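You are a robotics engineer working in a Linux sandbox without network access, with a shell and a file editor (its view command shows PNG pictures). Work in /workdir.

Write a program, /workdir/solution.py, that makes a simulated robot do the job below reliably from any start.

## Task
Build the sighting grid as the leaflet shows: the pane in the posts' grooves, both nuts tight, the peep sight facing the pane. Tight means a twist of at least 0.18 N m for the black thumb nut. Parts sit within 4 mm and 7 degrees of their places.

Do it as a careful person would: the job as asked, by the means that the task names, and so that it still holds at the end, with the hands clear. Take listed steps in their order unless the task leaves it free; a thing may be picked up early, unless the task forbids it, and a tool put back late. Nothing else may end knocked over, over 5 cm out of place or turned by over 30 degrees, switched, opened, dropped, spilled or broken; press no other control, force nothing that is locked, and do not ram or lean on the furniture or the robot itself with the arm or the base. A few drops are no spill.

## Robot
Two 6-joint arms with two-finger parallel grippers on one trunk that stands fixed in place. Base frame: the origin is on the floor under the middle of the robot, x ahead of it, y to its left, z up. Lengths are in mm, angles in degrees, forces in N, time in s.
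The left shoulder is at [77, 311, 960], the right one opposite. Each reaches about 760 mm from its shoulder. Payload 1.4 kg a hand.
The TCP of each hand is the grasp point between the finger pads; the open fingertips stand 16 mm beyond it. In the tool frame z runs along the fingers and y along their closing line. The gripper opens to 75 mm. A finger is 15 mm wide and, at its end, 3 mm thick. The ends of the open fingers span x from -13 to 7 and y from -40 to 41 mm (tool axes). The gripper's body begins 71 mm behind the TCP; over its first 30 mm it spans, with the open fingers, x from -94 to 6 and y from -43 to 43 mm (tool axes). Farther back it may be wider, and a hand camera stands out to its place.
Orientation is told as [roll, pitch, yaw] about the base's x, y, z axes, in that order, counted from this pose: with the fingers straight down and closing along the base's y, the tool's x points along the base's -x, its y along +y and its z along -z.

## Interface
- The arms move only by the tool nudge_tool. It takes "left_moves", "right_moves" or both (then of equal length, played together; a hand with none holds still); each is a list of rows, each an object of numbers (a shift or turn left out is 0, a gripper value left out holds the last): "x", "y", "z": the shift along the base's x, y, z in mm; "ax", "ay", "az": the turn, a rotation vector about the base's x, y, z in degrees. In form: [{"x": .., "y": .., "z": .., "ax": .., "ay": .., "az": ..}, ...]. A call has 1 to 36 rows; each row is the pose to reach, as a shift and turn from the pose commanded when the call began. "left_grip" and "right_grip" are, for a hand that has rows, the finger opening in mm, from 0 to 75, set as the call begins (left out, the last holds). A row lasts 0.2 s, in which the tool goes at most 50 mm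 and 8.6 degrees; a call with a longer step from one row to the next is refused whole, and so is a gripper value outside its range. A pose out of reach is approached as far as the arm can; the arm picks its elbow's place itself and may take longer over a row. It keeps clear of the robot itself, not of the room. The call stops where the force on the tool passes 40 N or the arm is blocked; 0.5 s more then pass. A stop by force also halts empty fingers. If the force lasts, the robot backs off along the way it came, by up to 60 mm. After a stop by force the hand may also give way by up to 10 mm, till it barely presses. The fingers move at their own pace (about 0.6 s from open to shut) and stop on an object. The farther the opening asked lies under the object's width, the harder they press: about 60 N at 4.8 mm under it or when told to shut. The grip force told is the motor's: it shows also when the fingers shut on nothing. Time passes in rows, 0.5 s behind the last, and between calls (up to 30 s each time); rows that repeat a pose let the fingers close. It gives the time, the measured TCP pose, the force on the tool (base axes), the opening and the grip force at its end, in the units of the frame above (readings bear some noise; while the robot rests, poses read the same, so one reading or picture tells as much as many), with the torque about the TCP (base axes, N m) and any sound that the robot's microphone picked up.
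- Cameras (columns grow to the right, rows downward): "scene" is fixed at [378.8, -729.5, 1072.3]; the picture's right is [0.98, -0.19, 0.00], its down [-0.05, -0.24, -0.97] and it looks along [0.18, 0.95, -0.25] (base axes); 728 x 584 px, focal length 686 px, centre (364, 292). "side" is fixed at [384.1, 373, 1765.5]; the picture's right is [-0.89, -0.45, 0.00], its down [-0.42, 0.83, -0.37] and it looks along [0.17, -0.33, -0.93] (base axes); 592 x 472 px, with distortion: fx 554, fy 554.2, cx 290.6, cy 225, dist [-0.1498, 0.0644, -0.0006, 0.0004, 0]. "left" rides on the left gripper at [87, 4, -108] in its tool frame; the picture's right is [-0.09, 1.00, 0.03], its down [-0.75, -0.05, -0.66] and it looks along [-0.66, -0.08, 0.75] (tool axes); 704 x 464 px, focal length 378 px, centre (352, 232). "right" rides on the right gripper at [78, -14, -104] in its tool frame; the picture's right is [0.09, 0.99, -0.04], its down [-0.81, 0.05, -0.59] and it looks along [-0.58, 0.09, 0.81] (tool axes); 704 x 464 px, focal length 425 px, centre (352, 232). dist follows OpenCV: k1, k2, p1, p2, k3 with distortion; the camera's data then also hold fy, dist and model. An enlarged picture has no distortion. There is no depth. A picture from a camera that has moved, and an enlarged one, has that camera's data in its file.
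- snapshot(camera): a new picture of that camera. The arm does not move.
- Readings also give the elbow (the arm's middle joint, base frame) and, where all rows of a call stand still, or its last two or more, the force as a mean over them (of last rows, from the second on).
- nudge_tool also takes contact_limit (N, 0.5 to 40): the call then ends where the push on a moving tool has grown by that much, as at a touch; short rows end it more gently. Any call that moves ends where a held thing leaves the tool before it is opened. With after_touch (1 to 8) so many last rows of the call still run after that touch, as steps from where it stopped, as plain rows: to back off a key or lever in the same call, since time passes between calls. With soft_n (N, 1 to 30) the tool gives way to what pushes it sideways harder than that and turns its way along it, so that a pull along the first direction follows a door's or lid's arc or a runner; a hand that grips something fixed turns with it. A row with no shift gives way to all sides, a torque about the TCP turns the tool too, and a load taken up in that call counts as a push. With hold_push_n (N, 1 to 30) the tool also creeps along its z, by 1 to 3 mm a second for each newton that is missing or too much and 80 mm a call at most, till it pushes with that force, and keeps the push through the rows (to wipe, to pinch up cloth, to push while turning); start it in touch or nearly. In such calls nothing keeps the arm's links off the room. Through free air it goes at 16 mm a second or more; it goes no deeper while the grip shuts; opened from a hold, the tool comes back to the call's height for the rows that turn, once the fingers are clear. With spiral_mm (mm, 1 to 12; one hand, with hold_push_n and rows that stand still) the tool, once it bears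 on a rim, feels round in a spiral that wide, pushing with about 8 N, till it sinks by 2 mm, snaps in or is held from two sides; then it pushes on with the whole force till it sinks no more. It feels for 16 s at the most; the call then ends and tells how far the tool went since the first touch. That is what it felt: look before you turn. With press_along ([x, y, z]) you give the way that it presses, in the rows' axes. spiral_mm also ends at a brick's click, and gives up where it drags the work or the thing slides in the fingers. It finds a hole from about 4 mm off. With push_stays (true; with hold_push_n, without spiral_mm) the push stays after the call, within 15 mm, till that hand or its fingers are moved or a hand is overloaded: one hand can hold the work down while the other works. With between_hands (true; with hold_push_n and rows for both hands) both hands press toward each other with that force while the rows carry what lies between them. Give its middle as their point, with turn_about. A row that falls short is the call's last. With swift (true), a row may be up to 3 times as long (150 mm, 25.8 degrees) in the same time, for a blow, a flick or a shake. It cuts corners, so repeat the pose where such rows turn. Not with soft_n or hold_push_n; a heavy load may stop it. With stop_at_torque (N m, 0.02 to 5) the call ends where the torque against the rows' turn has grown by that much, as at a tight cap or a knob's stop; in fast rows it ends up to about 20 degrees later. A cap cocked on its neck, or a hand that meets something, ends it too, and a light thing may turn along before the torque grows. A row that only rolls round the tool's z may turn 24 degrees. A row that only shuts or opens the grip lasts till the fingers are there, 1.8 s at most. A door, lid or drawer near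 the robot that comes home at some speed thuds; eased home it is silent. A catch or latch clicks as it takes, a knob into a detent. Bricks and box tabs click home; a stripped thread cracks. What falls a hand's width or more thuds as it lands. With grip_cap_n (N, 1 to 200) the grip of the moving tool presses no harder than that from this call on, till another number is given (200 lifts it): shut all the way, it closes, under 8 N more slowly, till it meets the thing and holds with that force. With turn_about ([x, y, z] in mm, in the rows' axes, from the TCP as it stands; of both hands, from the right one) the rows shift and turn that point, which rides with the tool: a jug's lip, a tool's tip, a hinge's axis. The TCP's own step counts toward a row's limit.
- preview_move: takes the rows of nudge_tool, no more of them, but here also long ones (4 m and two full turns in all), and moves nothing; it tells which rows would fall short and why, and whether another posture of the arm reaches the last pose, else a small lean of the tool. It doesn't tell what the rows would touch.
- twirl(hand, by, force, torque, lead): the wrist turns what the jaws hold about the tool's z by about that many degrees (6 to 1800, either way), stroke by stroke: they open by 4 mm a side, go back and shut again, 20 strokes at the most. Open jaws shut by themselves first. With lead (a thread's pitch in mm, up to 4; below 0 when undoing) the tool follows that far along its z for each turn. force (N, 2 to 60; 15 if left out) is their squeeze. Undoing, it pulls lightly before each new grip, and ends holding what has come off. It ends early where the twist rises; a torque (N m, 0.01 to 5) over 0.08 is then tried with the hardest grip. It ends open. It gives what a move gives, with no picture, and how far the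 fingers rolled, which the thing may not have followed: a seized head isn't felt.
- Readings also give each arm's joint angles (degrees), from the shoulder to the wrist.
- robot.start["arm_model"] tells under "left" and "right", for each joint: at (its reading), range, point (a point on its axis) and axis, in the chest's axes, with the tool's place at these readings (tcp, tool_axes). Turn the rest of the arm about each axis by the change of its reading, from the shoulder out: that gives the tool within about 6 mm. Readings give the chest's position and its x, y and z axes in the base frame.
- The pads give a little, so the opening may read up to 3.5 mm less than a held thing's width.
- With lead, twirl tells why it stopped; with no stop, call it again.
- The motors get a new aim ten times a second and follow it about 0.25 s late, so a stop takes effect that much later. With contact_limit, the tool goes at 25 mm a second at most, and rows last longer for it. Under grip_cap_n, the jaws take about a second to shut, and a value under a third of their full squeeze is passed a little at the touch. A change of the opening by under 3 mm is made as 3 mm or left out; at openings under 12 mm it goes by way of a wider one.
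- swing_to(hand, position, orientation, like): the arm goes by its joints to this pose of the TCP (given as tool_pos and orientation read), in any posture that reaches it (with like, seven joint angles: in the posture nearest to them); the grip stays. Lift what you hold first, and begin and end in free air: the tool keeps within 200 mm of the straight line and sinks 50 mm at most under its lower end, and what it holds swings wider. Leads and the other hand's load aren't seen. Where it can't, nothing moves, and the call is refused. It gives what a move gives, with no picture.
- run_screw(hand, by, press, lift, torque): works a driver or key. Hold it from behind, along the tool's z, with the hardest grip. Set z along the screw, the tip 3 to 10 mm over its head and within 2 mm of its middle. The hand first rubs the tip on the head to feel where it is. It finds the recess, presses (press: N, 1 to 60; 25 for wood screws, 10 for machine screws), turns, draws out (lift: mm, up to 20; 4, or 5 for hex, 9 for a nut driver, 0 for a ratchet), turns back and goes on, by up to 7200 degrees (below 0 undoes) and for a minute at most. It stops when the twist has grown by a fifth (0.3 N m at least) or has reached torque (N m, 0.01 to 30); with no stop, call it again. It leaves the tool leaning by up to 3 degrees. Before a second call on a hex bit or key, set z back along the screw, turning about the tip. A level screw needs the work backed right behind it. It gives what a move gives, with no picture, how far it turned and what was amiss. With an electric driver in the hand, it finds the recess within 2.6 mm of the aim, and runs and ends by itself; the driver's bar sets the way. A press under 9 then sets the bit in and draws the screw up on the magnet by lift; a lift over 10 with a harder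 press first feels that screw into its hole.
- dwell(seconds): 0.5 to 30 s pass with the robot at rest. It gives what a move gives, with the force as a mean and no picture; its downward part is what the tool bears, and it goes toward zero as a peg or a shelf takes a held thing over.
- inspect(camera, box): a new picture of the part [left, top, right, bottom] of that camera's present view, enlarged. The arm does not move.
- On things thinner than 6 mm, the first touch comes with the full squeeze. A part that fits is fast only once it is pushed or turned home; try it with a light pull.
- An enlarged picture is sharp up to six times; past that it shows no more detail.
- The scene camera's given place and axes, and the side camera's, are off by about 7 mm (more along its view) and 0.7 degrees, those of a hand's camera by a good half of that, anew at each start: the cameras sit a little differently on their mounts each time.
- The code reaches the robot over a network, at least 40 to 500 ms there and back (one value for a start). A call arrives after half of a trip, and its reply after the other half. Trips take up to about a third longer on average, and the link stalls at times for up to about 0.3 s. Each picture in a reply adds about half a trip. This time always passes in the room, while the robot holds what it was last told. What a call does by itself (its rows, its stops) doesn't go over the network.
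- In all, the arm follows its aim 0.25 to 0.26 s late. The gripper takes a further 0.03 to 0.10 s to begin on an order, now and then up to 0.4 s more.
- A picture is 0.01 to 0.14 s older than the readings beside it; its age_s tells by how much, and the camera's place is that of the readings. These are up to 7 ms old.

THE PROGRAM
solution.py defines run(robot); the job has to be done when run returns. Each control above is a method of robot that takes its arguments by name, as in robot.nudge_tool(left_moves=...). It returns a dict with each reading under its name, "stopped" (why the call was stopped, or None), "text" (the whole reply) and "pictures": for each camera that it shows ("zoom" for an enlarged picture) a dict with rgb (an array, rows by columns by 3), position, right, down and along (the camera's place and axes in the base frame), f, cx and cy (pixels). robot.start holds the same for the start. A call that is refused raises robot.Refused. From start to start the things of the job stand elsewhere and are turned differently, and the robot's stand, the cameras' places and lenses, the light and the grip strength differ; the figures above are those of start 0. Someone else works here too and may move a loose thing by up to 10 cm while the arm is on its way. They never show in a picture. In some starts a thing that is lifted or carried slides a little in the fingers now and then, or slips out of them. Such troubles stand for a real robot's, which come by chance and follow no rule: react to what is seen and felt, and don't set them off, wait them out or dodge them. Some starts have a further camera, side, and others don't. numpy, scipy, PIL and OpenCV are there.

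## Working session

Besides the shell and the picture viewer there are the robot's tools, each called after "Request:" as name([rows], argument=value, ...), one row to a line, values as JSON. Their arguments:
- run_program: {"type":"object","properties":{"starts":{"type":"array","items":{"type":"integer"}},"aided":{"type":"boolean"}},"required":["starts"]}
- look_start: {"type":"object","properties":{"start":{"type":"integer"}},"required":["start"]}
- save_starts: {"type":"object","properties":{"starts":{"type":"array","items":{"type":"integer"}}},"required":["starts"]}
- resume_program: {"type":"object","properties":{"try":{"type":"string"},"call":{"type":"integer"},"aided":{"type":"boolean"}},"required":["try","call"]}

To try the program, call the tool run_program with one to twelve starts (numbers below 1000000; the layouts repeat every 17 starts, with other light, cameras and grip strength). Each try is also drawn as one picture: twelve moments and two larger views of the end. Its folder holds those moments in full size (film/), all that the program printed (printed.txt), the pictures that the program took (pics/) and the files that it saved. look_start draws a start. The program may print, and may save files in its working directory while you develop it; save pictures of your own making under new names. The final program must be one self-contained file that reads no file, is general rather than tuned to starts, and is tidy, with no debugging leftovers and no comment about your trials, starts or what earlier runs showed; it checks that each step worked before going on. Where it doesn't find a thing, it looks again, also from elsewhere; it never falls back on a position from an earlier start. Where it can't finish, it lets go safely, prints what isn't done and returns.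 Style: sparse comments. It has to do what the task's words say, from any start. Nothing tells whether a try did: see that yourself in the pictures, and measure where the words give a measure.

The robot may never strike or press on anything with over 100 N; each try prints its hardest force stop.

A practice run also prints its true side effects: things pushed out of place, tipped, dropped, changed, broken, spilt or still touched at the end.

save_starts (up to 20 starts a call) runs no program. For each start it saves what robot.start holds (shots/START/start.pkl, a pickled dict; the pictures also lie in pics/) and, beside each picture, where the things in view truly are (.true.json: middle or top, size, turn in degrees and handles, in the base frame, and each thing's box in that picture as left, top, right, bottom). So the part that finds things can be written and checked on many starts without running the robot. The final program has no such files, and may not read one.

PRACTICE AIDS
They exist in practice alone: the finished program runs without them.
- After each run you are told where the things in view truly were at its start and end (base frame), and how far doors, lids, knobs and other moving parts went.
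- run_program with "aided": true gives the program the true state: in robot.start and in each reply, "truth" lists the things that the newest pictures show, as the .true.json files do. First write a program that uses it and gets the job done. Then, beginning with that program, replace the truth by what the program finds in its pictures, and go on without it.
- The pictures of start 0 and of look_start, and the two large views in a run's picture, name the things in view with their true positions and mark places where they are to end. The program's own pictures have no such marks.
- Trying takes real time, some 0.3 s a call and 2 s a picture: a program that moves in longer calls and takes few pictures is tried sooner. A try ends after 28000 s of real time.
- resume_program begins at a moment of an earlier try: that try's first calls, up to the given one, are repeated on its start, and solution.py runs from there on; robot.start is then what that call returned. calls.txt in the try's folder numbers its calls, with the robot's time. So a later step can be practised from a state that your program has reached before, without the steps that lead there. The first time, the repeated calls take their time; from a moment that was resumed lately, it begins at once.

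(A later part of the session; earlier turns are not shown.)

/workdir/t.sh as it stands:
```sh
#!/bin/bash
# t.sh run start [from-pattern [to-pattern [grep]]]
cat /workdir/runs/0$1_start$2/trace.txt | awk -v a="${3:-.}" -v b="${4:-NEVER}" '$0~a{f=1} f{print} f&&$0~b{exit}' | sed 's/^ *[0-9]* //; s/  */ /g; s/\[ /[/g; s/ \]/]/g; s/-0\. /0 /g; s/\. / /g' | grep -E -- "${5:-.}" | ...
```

Request:
run_program(starts=[1006,1013,1015,1017,1018,1019,1020,1021,1022,1023], aided=true)

```text
start 1006: the program ran to its end; ended at 1347 s after 618 calls; force stops 0; side effects: none; picture: runs/043_start1006/film.png
truly, at the start (base frame, mm): grid frame base middle [370.0, 143.0, 744.0], turned -89.0 degrees; grooved post middle [469.0, -97.0, 816.0], turned -126.0 degrees; grooved post middle [419.0, -60.0, 816.0], turned 66.0 degrees; grid pane middle [330.0, 298.0, 791.0], turned 176.0 degrees; top rail middle [218.0, 142.0, 741.0], turned -85.0 degrees; sight stem middle [369.0, 355.0, 760.0], turned 40.0 degrees; peep sight middle [223.0, 341.0, 755.0], turned 115.0 degrees; black thumb nut middle [175.0, 119.0, 741.0], turned 167.0 degrees; black thumb nut middle [266.0, -72.0, 741.0], turned 112.0 degrees; post holder middle [419.0, -60.0, 744.0], turned 54.0 degrees; pane holder middle [330.0, 296.0, 745.0], turned 86.0 degrees; brass column middle [409.0, -214.0, 810.0], turned -58.0 degrees; wooden palm middle [402.0, 452.0, 781.0], turned -91.0 degrees; column holder middle [409.0, -214.0, 747.0], turned -58.0 degrees; prism arm middle [233.0, -255.0, 748.0], turned -51.0 degrees; leaflet middle [632.0, 204.0, 866.0], turned -76.0 degrees
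truly, at the end (base frame, mm): grid frame base middle [370.0, 143.0, 744.0], turned -89.0 degrees; grooved post middle [416.0, 218.0, 817.0], turned -92.0 degrees; grooved post middle [419.0, 70.0, 817.0], turned 92.0 degrees; grid pane middle [417.0, 144.0, 809.0], turned 91.0 degrees; top rail middle [418.0, 145.0, 873.0], turned -88.0 degrees; sight stem middle [369.0, 355.0, 760.0], turned 40.0 degrees; peep sight middle [223.0, 341.0, 755.0], turned 115.0 degrees; black thumb nut middle [190.0, 108.0, 747.0], turned -134.0 degrees; black thumb nut middle [416.0, 218.0, 888.0], turned 175.0 degrees; wooden palm middle [402.0, 452.0, 781.0], turned -91.0 degrees; thick thumb middle [355.0, 527.0, 761.0], turned -102.0 degrees; lucida board middle [380.0, -442.0, 761.0], turned -68.0 degrees; pane holder middle [330.0, 296.0, 745.0], turned 86.0 degrees; prism arm middle [233.0, -255.0, 748.0], turned -51.0 degrees; brass column middle [409.0, -214.0, 810.0], turned -58.0 degrees; column holder middle [409.0, -214.0, 747.0], turned -58.0 degrees
Setback: the nut did not follow the fingers.
Setback: the part that goes on stud 2 is not found within reach.
Setback: the part that goes on stud 2 is not found within reach.
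Setback: the part that goes on stud 2 is not found within reach.
Setback: the part that goes on stud 2 is not found within reach.
Setback: the part that goes on stud 2 is not found within reach.
Setback: the part that goes on stud 2 is not found within reach.
Setback: the part that goes on stud 2 is not found within reach.
Not done: putting the nut on stud 2, and the steps after that. rss 340

start 1013: the program ran to its end; ended at 1494 s after 720 calls; force stops 0; side effects: none; picture: runs/043_start1013/film.png
truly, at the start (base frame, mm): grid frame base middle [457.0, -3.0, 757.0], turned -95.0 degrees; grooved post middle [486.0, -189.0, 829.0], turned -65.0 degrees; grooved post middle [427.0, -207.0, 829.0], turned -80.0 degrees; grid pane middle [490.0, 176.0, 804.0], turned 169.0 degrees; top rail middle [326.0, -8.0, 754.0], turned -101.0 degrees; sight stem middle [390.0, 237.0, 773.0], turned 176.0 degrees; peep sight middle [574.0, 46.0, 768.0], turned 22.0 degrees; black thumb nut middle [267.0, -18.0, 754.0], turned 97.0 degrees; black thumb nut middle [314.0, -124.0, 754.0], turned -87.0 degrees; post holder middle [427.0, -207.0, 757.0], turned 107.0 degrees; brass column middle [430.0, -356.0, 823.0], turned -74.0 degrees; prism arm middle [313.0, -395.0, 761.0], turned -102.0 degrees; column holder middle [430.0, -356.0, 760.0], turned -74.0 degrees; pane holder middle [490.0, 174.0, 758.0], turned 79.0 degrees; wooden palm middle [476.0, 350.0, 794.0], turned -93.0 degrees
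truly, at the end (base frame, mm): grid frame base middle [456.0, -2.0, 757.0], turned -95.0 degrees; grooved post middle [497.0, -80.0, 830.0], turned 82.0 degrees; grooved post middle [510.0, 67.0, 830.0], turned -98.0 degrees; grid pane middle [504.0, -6.0, 822.0], turned 85.0 degrees; top rail middle [504.0, -7.0, 886.0], turned -95.0 degrees; sight stem middle [404.0, 2.0, 779.0], turned 175.0 degrees; peep sight middle [404.0, 3.0, 816.0], turned 85.0 degrees; black thumb nut middle [510.0, 67.0, 901.0], turned 149.0 degrees; black thumb nut middle [497.0, -80.0, 901.0], turned -145.0 degrees; prism arm middle [313.0, -395.0, 761.0], turned -102.0 degrees; thick thumb middle [387.0, 438.0, 774.0], turned -131.0 degrees; brass column middle [430.0, -356.0, 823.0], turned -74.0 degrees; column holder middle [430.0, -356.0, 760.0], turned -74.0 degrees; wooden palm middle [476.0, 350.0, 794.0], turned -93.0 degrees; wrist stand middle [423.0, 582.0, 777.0], turned -34.0 degrees; lucida board middle [460.0, -572.0, 774.0], turned -70.0 degrees
The sighting grid is built and both nuts are tight. rss 324

start 1015: the program ran to its end; ended at 2478 s after 1535 calls; force stops 0; side effects: none; picture: runs/043_start1015/film.png
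truly, at the start (base frame, mm): grid frame base middle [403.0, -57.0, 751.0], turned -91.0 degrees; grooved post middle [343.0, -262.0, 823.0], turned -66.0 degrees; grooved post middle [404.0, -249.0, 823.0], turned -175.0 degrees; grid pane middle [363.0, 111.0, 798.0], turned -15.0 degrees; top rail middle [520.0, -83.0, 748.0], turned -95.0 degrees; sight stem middle [295.0, 41.0, 767.0], turned -37.0 degrees; peep sight middle [305.0, 244.0, 762.0], turned -150.0 degrees; black thumb nut middle [226.0, -166.0, 748.0], turned -51.0 degrees; black thumb nut middle [271.0, -81.0, 748.0], turned 158.0 degrees; pane holder middle [364.0, 113.0, 752.0], turned -105.0 degrees; wooden palm middle [446.0, 261.0, 788.0], turned -79.0 degrees; thick thumb middle [348.0, 296.0, 768.0], turned -77.0 degrees; post holder middle [404.0, -249.0, 751.0], turned -78.0 degrees; brass column middle [465.0, -357.0, 817.0], turned -36.0 degrees; column holder middle [465.0, -357.0, 754.0], turned -36.0 degrees; prism arm middle [268.0, -410.0, 755.0], turned -116.0 degrees
truly, at the end (base frame, mm): grid frame base middle [403.0, -57.0, 751.0], turned -95.0 degrees; grooved post middle [458.0, 12.0, 824.0], turned -98.0 degrees; grooved post middle [444.0, -135.0, 824.0], turned 83.0 degrees; grid pane middle [451.0, -61.0, 816.0], turned -95.0 degrees; top rail middle [451.0, -61.0, 880.0], turned -95.0 degrees; sight stem middle [351.0, -52.0, 773.0], turned -5.0 degrees; peep sight middle [351.0, -53.0, 810.0], turned 85.0 degrees; black thumb nut middle [444.0, -135.0, 895.0], turned -115.0 degrees; black thumb nut middle [458.0, 12.0, 895.0], turned 179.0 degrees; prism arm middle [268.0, -410.0, 755.0], turned -116.0 degrees; wrist stand middle [359.0, 513.0, 771.0],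 turned -48.0 degrees; thick thumb middle [348.0, 296.0, 768.0], turned -77.0 degrees; brass column middle [465.0, -357.0, 817.0], turned -36.0 degrees; lucida board middle [374.0, -627.0, 768.0], turned -88.0 degrees; wooden palm middle [446.0, 261.0, 788.0], turned -79.0 degrees; column holder middle [465.0, -357.0, 754.0], turned -36.0 degrees
Setback: the right arm was stopped in row 5 (right hand): the held thing left the tool; the commanded pose is now the measured one.
Setback: the nut doesn't get tight.
Setback: the left arm doesn't reach far enough.
Setback: the nut doesn't go on stud 2.
The sighting grid is built and both nuts are tight. rss 347

start 1017: the program ran to its end; ended at 1300 s after 633 calls; force stops 0; side effects: none; picture: runs/043_start1017/film.png
truly, at the start (base frame, mm): grid frame base middle [455.0, -41.0, 746.0], turned -84.0 degrees; grooved post middle [350.0, 101.0, 818.0], turned 101.0 degrees; grooved post middle [412.0, 104.0, 818.0], turned 82.0 degrees; grid pane middle [446.0, -245.0, 793.0], turned 9.0 degrees; top rail middle [296.0, -78.0, 743.0], turned -81.0 degrees; sight stem middle [461.0, 185.0, 762.0], turned -16.0 degrees; peep sight middle [465.0, 231.0, 757.0], turned 114.0 degrees; black thumb nut middle [282.0, 99.0, 743.0], turned 172.0 degrees; black thumb nut middle [276.0, -204.0, 743.0], turned -13.0 degrees; pane holder middle [445.0, -244.0, 747.0], turned -81.0 degrees; brass column middle [432.0, -375.0, 812.0], turned -115.0 degrees; thick thumb middle [355.0, 274.0, 763.0], turned -110.0 degrees; column holder middle [432.0, -375.0, 749.0], turned -115.0 degrees; post holder middle [412.0, 104.0, 746.0], turned -87.0 degrees; wooden palm middle [437.0, 343.0, 783.0], turned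 -95.0 degrees; prism arm middle [312.0, -448.0, 750.0], turned -48.0 degrees
truly, at the end (base frame, mm): grid frame base middle [455.0, -41.0, 746.0], turned -86.0 degrees; grooved post middle [509.0, -111.0, 819.0], turned 92.0 degrees; grooved post middle [497.0, 36.0, 819.0], turned -87.0 degrees; grid pane middle [503.0, -37.0, 811.0], turned 95.0 degrees; top rail middle [504.0, -38.0, 875.0], turned -85.0 degrees; sight stem middle [403.0, -45.0, 768.0], turned -86.0 degrees; peep sight middle [403.0, -45.0, 805.0], turned 94.0 degrees; black thumb nut middle [497.0, 36.0, 890.0], turned 111.0 degrees; black thumb nut middle [509.0, -111.0, 890.0], turned -126.0 degrees; brass column middle [432.0, -375.0, 812.0], turned -115.0 degrees; prism arm middle [312.0, -448.0, 750.0], turned -48.0 degrees; wrist stand middle [377.0, 534.0, 766.0], turned -125.0 degrees; column holder middle [432.0, -375.0, 749.0], turned -115.0 degrees; wooden palm middle [437.0, 343.0, 783.0], turned -95.0 degrees; thick thumb middle [355.0, 274.0, 763.0], turned -110.0 degrees; lucida board middle [426.0, -615.0, 763.0], turned -61.0 degrees
The sighting grid is built and both nuts are tight. rss 340

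start 1018: the program ran to its end; ended at 1328 s after 674 calls; force stops 0; side effects: none; picture: runs/043_start1018/film.png
truly, at the start (base frame, mm): grid frame base middle [489.0, 113.0, 745.0], turned -73.0 degrees; grooved post middle [369.0, 319.0, 817.0], turned 27.0 degrees; grooved post middle [429.0, 336.0, 817.0], turned 3.0 degrees; grid pane middle [505.0, -49.0, 792.0], turned 24.0 degrees; top rail middle [308.0, 109.0, 742.0], turned 103.0 degrees; sight stem middle [581.0, 333.0, 743.0], turned 39.0 degrees; peep sight middle [275.0, 354.0, 756.0], turned -15.0 degrees; black thumb nut middle [366.0, -94.0, 742.0], turned 72.0 degrees; black thumb nut middle [293.0, -24.0, 742.0], turned -114.0 degrees; thick thumb middle [333.0, 470.0, 762.0], turned -46.0 degrees; post holder middle [429.0, 336.0, 745.0], turned -75.0 degrees; pane holder middle [505.0, -47.0, 746.0], turned -66.0 degrees; prism arm middle [396.0, -217.0, 749.0], turned -51.0 degrees; brass column middle [545.0, -177.0, 811.0], turned -76.0 degrees; wooden palm middle [493.0, 483.0, 782.0], turned -139.0 degrees; column holder middle [545.0, -177.0, 748.0], turned -76.0 degrees
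truly, at the end (base frame, mm): grid frame base middle [490.0, 113.0, 745.0], turned -73.0 degrees; grooved post middle [514.0, 198.0, 818.0], turned -75.0 degrees; grooved post middle [557.0, 56.0, 818.0], turned 104.0 degrees; grid pane middle [535.0, 128.0, 810.0], turned -73.0 degrees; top rail middle [536.0, 128.0, 874.0], turned 108.0 degrees; sight stem middle [440.0, 98.0, 767.0], turned 18.0 degrees; peep sight middle [440.0, 98.0, 804.0], turned -72.0 degrees; black thumb nut middle [557.0, 56.0, 889.0], turned 78.0 degrees; black thumb nut middle [514.0, 198.0, 889.0], turned -92.0 degrees; thick thumb middle [333.0, 470.0, 762.0], turned -46.0 degrees; wooden palm middle [493.0, 483.0, 782.0], turned -139.0 degrees; post holder middle [427.0, 336.0, 745.0], turned -75.0 degrees; lucida board middle [522.0, -423.0, 762.0], turned -58.0 degrees; prism arm middle [396.0, -217.0, 749.0], turned -51.0 degrees; wrist stand middle [444.0, 725.0, 765.0], turned -64.0 degrees; brass column middle [545.0, -177.0, 811.0], turned -76.0 degrees
Setback: the left arm was stopped in row 7 (left hand): the held thing left the tool; the commanded pose is now the measured one.
The sighting grid is built and both nuts are tight. rss 335

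start 1019: the program ran to its end; ended at 1096 s after 657 calls; force stops 0; side effects: none; picture: runs/043_start1019/film.png
truly, at the start (base frame, mm): grid frame base middle [426.0, -97.0, 760.0], turned 72.0 degrees; grooved post middle [388.0, -239.0, 831.0], turned 73.0 degrees; grooved post middle [447.0, -257.0, 831.0], turned -95.0 degrees; grid pane middle [456.0, 98.0, 807.0], turned 31.0 degrees; top rail middle [395.0, -359.0, 756.0], turned 7.0 degrees; sight stem middle [237.0, 42.0, 775.0], turned -136.0 degrees; peep sight middle [309.0, 7.0, 771.0], turned -6.0 degrees; black thumb nut middle [265.0, -231.0, 757.0], turned 173.0 degrees; black thumb nut middle [251.0, -322.0, 757.0], turned -163.0 degrees; post holder middle [447.0, -257.0, 759.0], turned -107.0 degrees; brass column middle [506.0, -461.0, 826.0], turned -136.0 degrees; prism arm middle [272.0, -514.0, 763.0], turned -135.0 degrees; pane holder middle [455.0, 99.0, 761.0], turned -59.0 degrees; column holder middle [506.0, -461.0, 763.0], turned -136.0 degrees; thick thumb middle [425.0, 240.0, 777.0], turned -148.0 degrees; lucida board middle [419.0, -657.0, 777.0], turned -87.0 degrees
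truly, at the end (base frame, mm): grid frame base middle [426.0, -97.0, 760.0], turned 72.0 degrees; grooved post middle [357.0, -153.0, 832.0], turned 69.0 degrees; grooved post middle [403.0, -12.0, 832.0], turned -111.0 degrees; grid pane middle [380.0, -82.0, 825.0], turned 72.0 degrees; top rail middle [379.0, -83.0, 888.0], turned 72.0 degrees; sight stem middle [475.0, -114.0, 781.0], turned 162.0 degrees; peep sight middle [475.0, -114.0, 819.0], turned -108.0 degrees; black thumb nut middle [403.0, -12.0, 904.0], turned -155.0 degrees; black thumb nut middle [357.0, -153.0, 904.0], turned -22.0 degrees; prism arm middle [272.0, -514.0, 763.0], turned -135.0 degrees; brass column middle [506.0, -461.0, 826.0], turned -136.0 degrees; wrist stand middle [429.0, 421.0, 780.0], turned -111.0 degrees; long finger joint middle [417.0, 583.0, 784.0], turned -117.0 degrees; wooden palm middle [475.0, 314.0, 796.0], turned -144.0 degrees; column holder middle [506.0, -461.0, 763.0], turned -136.0 degrees; thick thumb middle [425.0, 240.0, 777.0], turned -148.0 degrees
The sighting grid is built and both nuts are tight. rss 330

start 1020: the program ran to its end; ended at 1392 s after 735 calls; force stops 0; side effects: none; picture: runs/043_start1020/film.png
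truly, at the start (base frame, mm): grid frame base middle [539.0, 59.0, 744.0], turned -96.0 degrees; grooved post middle [606.0, -118.0, 816.0], turned -169.0 degrees; grooved post middle [544.0, -116.0, 816.0], turned -94.0 degrees; grid pane middle [571.0, 233.0, 791.0], turned 169.0 degrees; top rail middle [371.0, 13.0, 741.0], turned -90.0 degrees; sight stem middle [491.0, 365.0, 760.0], turned -43.0 degrees; peep sight middle [364.0, 237.0, 755.0], turned 82.0 degrees; black thumb nut middle [419.0, -115.0, 741.0], turned -179.0 degrees; black thumb nut middle [338.0, -178.0, 741.0], turned 132.0 degrees; prism arm middle [376.0, -285.0, 748.0], turned -49.0 degrees; post holder middle [544.0, -116.0, 744.0], turned 89.0 degrees; brass column middle [591.0, -319.0, 810.0], turned -47.0 degrees; column holder middle [591.0, -319.0, 747.0], turned -47.0 degrees; pane holder middle [571.0, 231.0, 745.0], turned 79.0 degrees; thick thumb middle [415.0, 448.0, 761.0], turned -78.0 degrees; lucida board middle [514.0, -506.0, 761.0], turned -62.0 degrees
truly, at the end (base frame, mm): grid frame base middle [496.0, 83.0, 744.0], turned -77.0 degrees; grooved post middle [560.0, 22.0, 817.0], turned 100.0 degrees; grooved post middle [526.0, 166.0, 817.0], turned -80.0 degrees; grid pane middle [543.0, 94.0, 809.0], turned 103.0 degrees; top rail middle [544.0, 95.0, 873.0], turned -77.0 degrees; sight stem middle [446.0, 72.0, 766.0], turned -76.0 degrees; peep sight middle [446.0, 72.0, 803.0], turned 104.0 degrees; black thumb nut middle [560.0, 22.0, 888.0], turned -163.0 degrees; black thumb nut middle [526.0, 166.0, 888.0], turned 155.0 degrees; thick thumb middle [415.0, 448.0, 761.0], turned -78.0 degrees; prism arm middle [376.0, -285.0, 748.0], turned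 -49.0 degrees; wooden palm middle [540.0, 460.0, 781.0], turned -147.0 degrees; lucida board middle [514.0, -506.0, 761.0], turned -62.0 degrees; wrist stand middle [521.0, 571.0, 764.0], turned -48.0 degrees; brass column middle [591.0, -319.0, 810.0], turned -47.0 degrees; column holder middle [591.0, -319.0, 747.0], turned -47.0 degrees
The sighting grid is built and both nuts are tight. rss 342

start 1021: the program ran to its end; ended at 1135 s after 627 calls; force stops 0; side effects: none; picture: runs/043_start1021/film.png
truly, at the start (base frame, mm): grid frame base middle [432.0, 0.0, 758.0], turned -97.0 degrees; grooved post middle [365.0, 156.0, 830.0], turned 165.0 degrees; grooved post middle [427.0, 152.0, 830.0], turned 9.0 degrees; grid pane middle [448.0, -192.0, 805.0], turned -16.0 degrees; top rail middle [263.0, -72.0, 755.0], turned -90.0 degrees; sight stem middle [257.0, 134.0, 774.0], turned 79.0 degrees; peep sight middle [230.0, 59.0, 769.0], turned -57.0 degrees; black thumb nut middle [342.0, -300.0, 755.0], turned 54.0 degrees; black thumb nut middle [228.0, -233.0, 755.0], turned -17.0 degrees; post holder middle [427.0, 152.0, 758.0], turned -93.0 degrees; pane holder middle [448.0, -190.0, 759.0], turned -106.0 degrees; wooden palm middle [454.0, 304.0, 795.0], turned -126.0 degrees; thick thumb middle [280.0, 362.0, 775.0], turned -73.0 degrees; brass column middle [451.0, -377.0, 824.0], turned -85.0 degrees; prism arm middle [257.0, -380.0, 762.0], turned -130.0 degrees; column holder middle [451.0, -377.0, 761.0], turned -85.0 degrees
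truly, at the end (base frame, mm): grid frame base middle [431.0, 0.0, 758.0], turned -98.0 degrees; grooved post middle [489.0, 67.0, 831.0], turned -100.0 degrees; grooved post middle [469.0, -80.0, 831.0], turned 80.0 degrees; grid pane middle [479.0, -6.0, 823.0], turned 83.0 degrees; top rail middle [479.0, -7.0, 887.0], turned -98.0 degrees; sight stem middle [379.0, 7.0, 780.0], turned 172.0 degrees; peep sight middle [379.0, 7.0, 817.0], turned -99.0 degrees; black thumb nut middle [469.0, -81.0, 902.0], turned 98.0 degrees; black thumb nut middle [489.0, 67.0, 902.0], turned 37.0 degrees; thick thumb middle [280.0, 362.0, 775.0], turned -73.0 degrees; prism arm middle [257.0, -380.0, 762.0], turned -130.0 degrees; wrist stand middle [328.0, 510.0, 778.0], turned -78.0 degrees; brass column middle [451.0, -377.0, 824.0], turned -85.0 degrees; column holder middle [451.0, -377.0, 761.0], turned -85.0 degrees; lucida board middle [406.0, -591.0, 775.0], turned -96.0 degrees; wooden palm middle [454.0, 304.0, 795.0], turned -126.0 degrees
The sighting grid is built and both nuts are tight. rss 347

start 1022: the program ran to its end; ended at 1467 s after 710 calls; force stops 0; side effects: none; picture: runs/043_start1022/film.png
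truly, at the start (base frame, mm): grid frame base middle [411.0, 34.0, 758.0], turned -90.0 degrees; grooved post middle [462.0, -119.0, 829.0], turned -168.0 degrees; grooved post middle [405.0, -144.0, 829.0], turned -66.0 degrees; grid pane middle [473.0, 188.0, 805.0], turned 169.0 degrees; top rail middle [239.0, 134.0, 754.0], turned -82.0 degrees; sight stem middle [457.0, 285.0, 773.0], turned 122.0 degrees; peep sight middle [227.0, 264.0, 769.0], turned -80.0 degrees; black thumb nut middle [242.0, -100.0, 755.0], turned 42.0 degrees; black thumb nut middle [229.0, -42.0, 755.0], turned -146.0 degrees; pane holder middle [473.0, 186.0, 759.0], turned 79.0 degrees; thick thumb middle [375.0, 384.0, 775.0], turned -134.0 degrees; wooden palm middle [420.0, 417.0, 794.0], turned -69.0 degrees; post holder middle [405.0, -144.0, 757.0], turned 114.0 degrees; brass column middle [423.0, -297.0, 824.0], turned -39.0 degrees; prism arm middle [261.0, -343.0, 761.0], turned -78.0 degrees; column holder middle [423.0, -297.0, 761.0], turned -39.0 degrees
truly, at the end (base frame, mm): grid frame base middle [411.0, 34.0, 758.0], turned -90.0 degrees; grooved post middle [459.0, 108.0, 830.0], turned -93.0 degrees; grooved post middle [459.0, -40.0, 830.0], turned 87.0 degrees; grid pane middle [459.0, 34.0, 823.0], turned 90.0 degrees; top rail middle [459.0, 34.0, 886.0], turned -91.0 degrees; sight stem middle [359.0, 34.0, 779.0], turned 0.0 degrees; peep sight middle [359.0, 34.0, 817.0], turned -90.0 degrees; black thumb nut middle [459.0, 108.0, 902.0], turned 94.0 degrees; black thumb nut middle [459.0, -40.0, 902.0], turned 120.0 degrees; thick thumb middle [375.0, 384.0, 775.0], turned -134.0 degrees; wooden palm middle [420.0, 417.0, 794.0], turned -69.0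 degrees; prism arm middle [261.0, -343.0, 761.0], turned -78.0 degrees; lucida board middle [341.0, -533.0, 775.0], turned -68.0 degrees; brass column middle [423.0, -297.0, 824.0], turned -39.0 degrees; wrist stand middle [386.0, 599.0, 778.0], turned -97.0 degrees; column holder middle [423.0, -297.0, 761.0], turned -39.0 degrees
Setback: the right arm was stopped in row 8 (right hand): the held thing left the tool; the commanded pose is now the measured one.
The sighting grid is built and both nuts are tight. rss 334

start 1023: the program ran to its end; ended at 1381 s after 624 calls; force stops 0; side effects: none; picture: runs/043_start1023/film.png
truly, at the start (base frame, mm): grid frame base middle [370.0, 143.0, 760.0], turned -89.0 degrees; grooved post middle [469.0, -97.0, 831.0], turned -126.0 degrees; grooved post middle [419.0, -60.0, 831.0], turned 66.0 degrees; grid pane middle [330.0, 298.0, 807.0], turned 176.0 degrees; top rail middle [218.0, 142.0, 756.0], turned -85.0 degrees; sight stem middle [369.0, 355.0, 775.0], turned 40.0 degrees; peep sight middle [223.0, 341.0, 771.0], turned 115.0 degrees; black thumb nut middle [175.0, 119.0, 757.0], turned 167.0 degrees; black thumb nut middle [267.0, -72.0, 757.0], turned 112.0 degrees; brass column middle [409.0, -214.0, 826.0], turned -58.0 degrees; pane holder middle [330.0, 296.0, 761.0], turned 86.0 degrees; prism arm middle [233.0, -255.0, 763.0], turned -51.0 degrees; column holder middle [409.0, -214.0, 763.0], turned -58.0 degrees; lucida board middle [380.0, -442.0, 777.0], turned -68.0 degrees; wooden palm middle [402.0, 452.0, 796.0], turned -91.0 degrees; post holder middle [419.0, -60.0, 759.0], turned 54.0 degrees
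truly, at the end (base frame, mm): grid frame base middle [370.0, 143.0, 760.0], turned -89.0 degrees; grooved post middle [416.0, 218.0, 832.0], turned -92.0 degrees; grooved post middle [419.0, 70.0, 832.0], turned 91.0 degrees; grid pane middle [417.0, 144.0, 825.0], turned 91.0 degrees; top rail middle [417.0, 145.0, 888.0], turned -89.0 degrees; sight stem middle [369.0, 355.0, 775.0], turned 40.0 degrees; peep sight middle [223.0, 341.0, 771.0], turned 115.0 degrees; black thumb nut middle [197.0, 155.0, 762.0], turned 99.0 degrees; black thumb nut middle [416.0, 218.0, 904.0], turned 179.0 degrees; wooden palm middle [402.0, 452.0, 796.0], turned -91.0 degrees; thick thumb middle [355.0, 527.0, 777.0], turned -102.0 degrees; lucida board middle [380.0, -442.0, 777.0], turned -68.0 degrees; pane holder middle [330.0, 296.0, 761.0], turned 86.0 degrees; prism arm middle [233.0, -255.0, 763.0], turned -51.0 degrees; brass column middle [409.0, -214.0, 826.0], turned -58.0 degrees; column holder middle [409.0, -214.0, 763.0], turned -58.0 degrees
Setback: the nut did not follow the fingers.
Setback: the part that goes on stud 2 is not found within reach.
Setback: the part that goes on stud 2 is not found within reach.
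Setback: the part that goes on stud 2 is not found within reach.
Setback: the part that goes on stud 2 is not found within reach.
Setback: the part that goes on stud 2 is not found within reach.
Setback: the part that goes on stud 2 is not found within reach.
Setback: the part that goes on stud 2 is not found within reach.
Not done: putting the nut on stud 2, and the steps after that. rss 334
```

```bash
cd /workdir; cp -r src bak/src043
for s in 1015 1018 1022; do echo == $s; grep -B7 -m1 'SETBACK.*left the tool' runs/043_start$s/trace.txt | cut -c1-170; n=$(grep -B40 -m1 'SETBACK.*left the tool' runs/043_start$s/trace.txt | grep -o ' fit [0-9]*' | tail -1 | cut -d' ' -f3); awk -v n=$n '$1>=n-3 && $1<=n+3' runs/043_start$s/truth.txt; done; grep nut runs/043_start1023/truth.txt | head -4;  ./t.sh 43 1023 . NEVER '===== tow'
```

```text
== 1015
  580 at grasp [-0.54  0.25 -1.04  0.04  0.09 -0.03]
  582 opening 23.2 34.3
  586   fit 141 rail ri:123/0.80 sc:103/0.59 si:60/0.56 [ 0.2  0.1  0.1 -0.  -0.2 -0. ]
  586  load 0 0 0.69
  586 in hand [ 0.29  0.12 -0.79  0.18  0.14  0.04] 23.2
  588 TEXT ['stopped in row 5 (right hand): the held thing left the tool; the commanded pose is now the measured one']
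  588 ANCHOR stopped in row 5 (right hand): the held thing left the tool; the commanded pose is now the measured one []
  588 SETBACK the right arm was stopped in row 5 (right hand): the held thing left the tool; the commanded pose is now the measured one
140  top rail [519.0, -83.0, 762.0] -95.0 0
141  top rail [517.0, -81.0, 748.0] -98.0 0
== 1018
 1699   fit 434 inger le:111/0.49 le:104/0.55 [-0. -0.  0.  0.  0. -0.]
 1699   fit 435 sight le:94/0.65 [ 0.  0. -0.  0.  0.  0.]
 1702   fit 436 sight le:122/0.55 [-0.  0.  0.  0.  0. -0.]
 1702 at grasp [ 0.65 -0.72 -0.23 -0.13  0.09  0.19]
 1703 opening 26.9 24.8
 1704 TEXT ['stopped in row 7 (left hand): the held thing left the tool; the commanded pose is now the measured one']
 1704 ANCHOR stopped in row 7 (left hand): the held thing left the tool; the commanded pose is now the measured one []
 1705 SETBACK the left arm was stopped in row 7 (left hand): the held thing left the tool; the commanded pose is now the measured one
436  peep sight [282.0, 370.0, 756.0] 72.0 0
== 1022
  718   fit 178 inger ri:91/0.47 ri:89/0.43 [ 0.1 -0.1  0.  -0.  -0.   0.1]
  718   fit 179 rail ri:123/0.83 [-0. -0. -0. -0.  0.  0.]
  721   fit 180 rail ri:161/0.73 [ 0.  0. -0.  0.  0.  0.]
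  722 at grasp [-0.04  0.26  0.21 -0.05  0.59 -0.05]
  724 opening 23.0 33.7
  726 TEXT ['stopped in row 8 (right hand): the held thing left the tool; the commanded pose is now the measured one']
  726 ANCHOR stopped in row 8 (right hand): the held thing left the tool; the commanded pose is now the measured one []
  726 SETBACK the right arm was stopped in row 8 (right hand): the held thing left the tool; the commanded pose is now the measured one
180  top rail [238.0, 131.0, 754.0] -83.0 0
2  black thumb nut [175.0, 119.0, 757.0] 167.0 0
2  black thumb nut [267.0, -72.0, 757.0] 112.0 0
245  black thumb nut [197.0, 155.0, 762.0] 99.0 90
374  black thumb nut [266.0, -71.0, 773.0] 112.0 0
===== tow nut left [-0.41 -6.09 17.37] [-0.38 -0.64 -0.66] [45.29 26.15 0.] [168.48 121.7 745.99] -4.376396273973529 [213.77 147.85 745.99] -4.3763962
```

```bash
cd /workdir && ./t.sh 43 1015 . NEVER '=====|SETBACK|nudge|stroke True|RESULT|in hand|SURVEY' | cut -c1-140 | sed -n '1,200p' | tail -48
```

```text
in hand [0.29 0.12 -0.79 0.18 0.14 0.04] 23.2
SETBACK the right arm was stopped in row 5 (right hand): the held thing left the tool; the commanded pose is now the measured one
SURVEY [] base 3/0 0 1 2 1 1 1 1 2 1 2 1
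===== rail on the posts left 1.4 tilt 50 clock 348.1
in hand [0.98 0.16 1.38 -0.71 0.52 0.62] 23.2
RESULT rail [0.45 -0.64 0.17 0.05 1.21 0.12] [0.03 0.12]
===== nut on stud 1 left 0.5 tilt 49 clock 440.8
in hand [0.99 0.14 -2.76 -0.19 -1.75 0.16] 25.1
RESULT nut [-0.13 0.09 -0.23 -0.45 -1.19 0.6] [-0.29 -0.29]
===== screw left tilt 10 arc 195 clock 511.2
 stroke True 3.7 25.1 [-0.02, 0.08, 0.07]
 nudge 0 0.14 [0.0, 0.01, 0.1] 0.1
 nudge 9 0.08 [0.19, -0.01, 0.07] 46.0
 nudge 9 0.1 [0.18, 0.05, 0.09] 46.8
 nudge 9 0.12 [0.13, -0.02, 0.12] 47.2
 nudge 9 0.11 [0.07, -0.07, 0.12] 46.7
SETBACK the nut doesn't get tight
SURVEY [] base 3/0 0 1 1 1 1 1 2 1 1 1 0
===== screw left tilt 10 arc 205 clock 744.4
 stroke True 1.2 24.7 [-0.04, 0.01, 0.08]
 nudge 0 0.09 [0.07, -0.04, 0.1] 0.0
 nudge 9 0.33 [0.07, 0.04, 0.33] 46.1
 nudge 9 0.55 [0.12, 0.03, 0.54] 47.8
SETBACK the left arm doesn't reach far enough
SURVEY [] base 3/0 0 1 1 1 2 2 2 1 1 1 0
===== screw left tilt 20 arc 160 clock 938.6
 stroke True 0.4 24.7 [0.06, 0.0, 0.06]
 nudge 0 0.1 [0.03, 0.0, 0.1] 0.1
 nudge 9 0.57 [0.09, 0.0, 0.56] 46.5
 nudge 9 0.6 [0.07, 0.03, 0.59] 46.2
===== nut on stud 2 right 1.0 tilt -25 clock 1022.1
in hand [0.31 0.19 1.53 0.5 5.21 0.07] 24.7
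SETBACK the nut doesn't go on stud 2
SURVEY [] base 5/1 0 4 8 2 2 1 2 19 6 9 1
===== nut on stud 2 right 0.5 tilt -27 clock 1590.7
RESULT nut [-0.08 2.64 0.45 -0.22 0.33 0.02] [0.63 0.63]
===== screw right tilt 0 arc 230 clock 2005.6
 stroke True 0.5 24.7 [-0.05, 0.07, -0.01]
 nudge 0 0.08 [-0.02, -0.04, 0.08] 0.0
 nudge 9 0.47 [-0.01, -0.04, 0.48] 46.8
 nudge 9 0.42 [-0.03, 0.04, 0.43] 44.8
===== stem in the base right 0.4 tilt 34 clock 2240.6
in hand [1.76 0.34 0.29 0.26 1.18 0.03] 17.5
RESULT stem [0.49 -0.11 0.47 -0.45 -0.2 -1.37] [0.6 0.48]
===== peep sight on the stem left 1.2 tilt 10 clock 2285.2
in hand [0.78 -0.12 -0.64 -0.17 -1.04 -0.21] 17.9
RESULT peep sight [1.55 -0.78 -0.68 1.26 1.17 -0.12] [-0.57 -0.61]
SURVEY [] base 5/2 0 5 10 2 2 1 1 6 5 5 1
```

```bash
cd /workdir && wc -l src/*.py
```

```text
   118 src/10_geom.py
    60 src/15_kin.py
   120 src/20_shapes.py
    70 src/25_parts.py
   171 src/30_vision.py
   194 src/40_belief.py
   231 src/50_arm.py
   178 src/60_world.py
   227 src/65_search.py
   153 src/70_plan.py
    88 src/75_seats.py
    85 src/78_choice.py
   275 src/80_work.py
   100 src/85_screw.py
   106 src/87_tow.py
   246 src/90_job.py
  2422 total
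```

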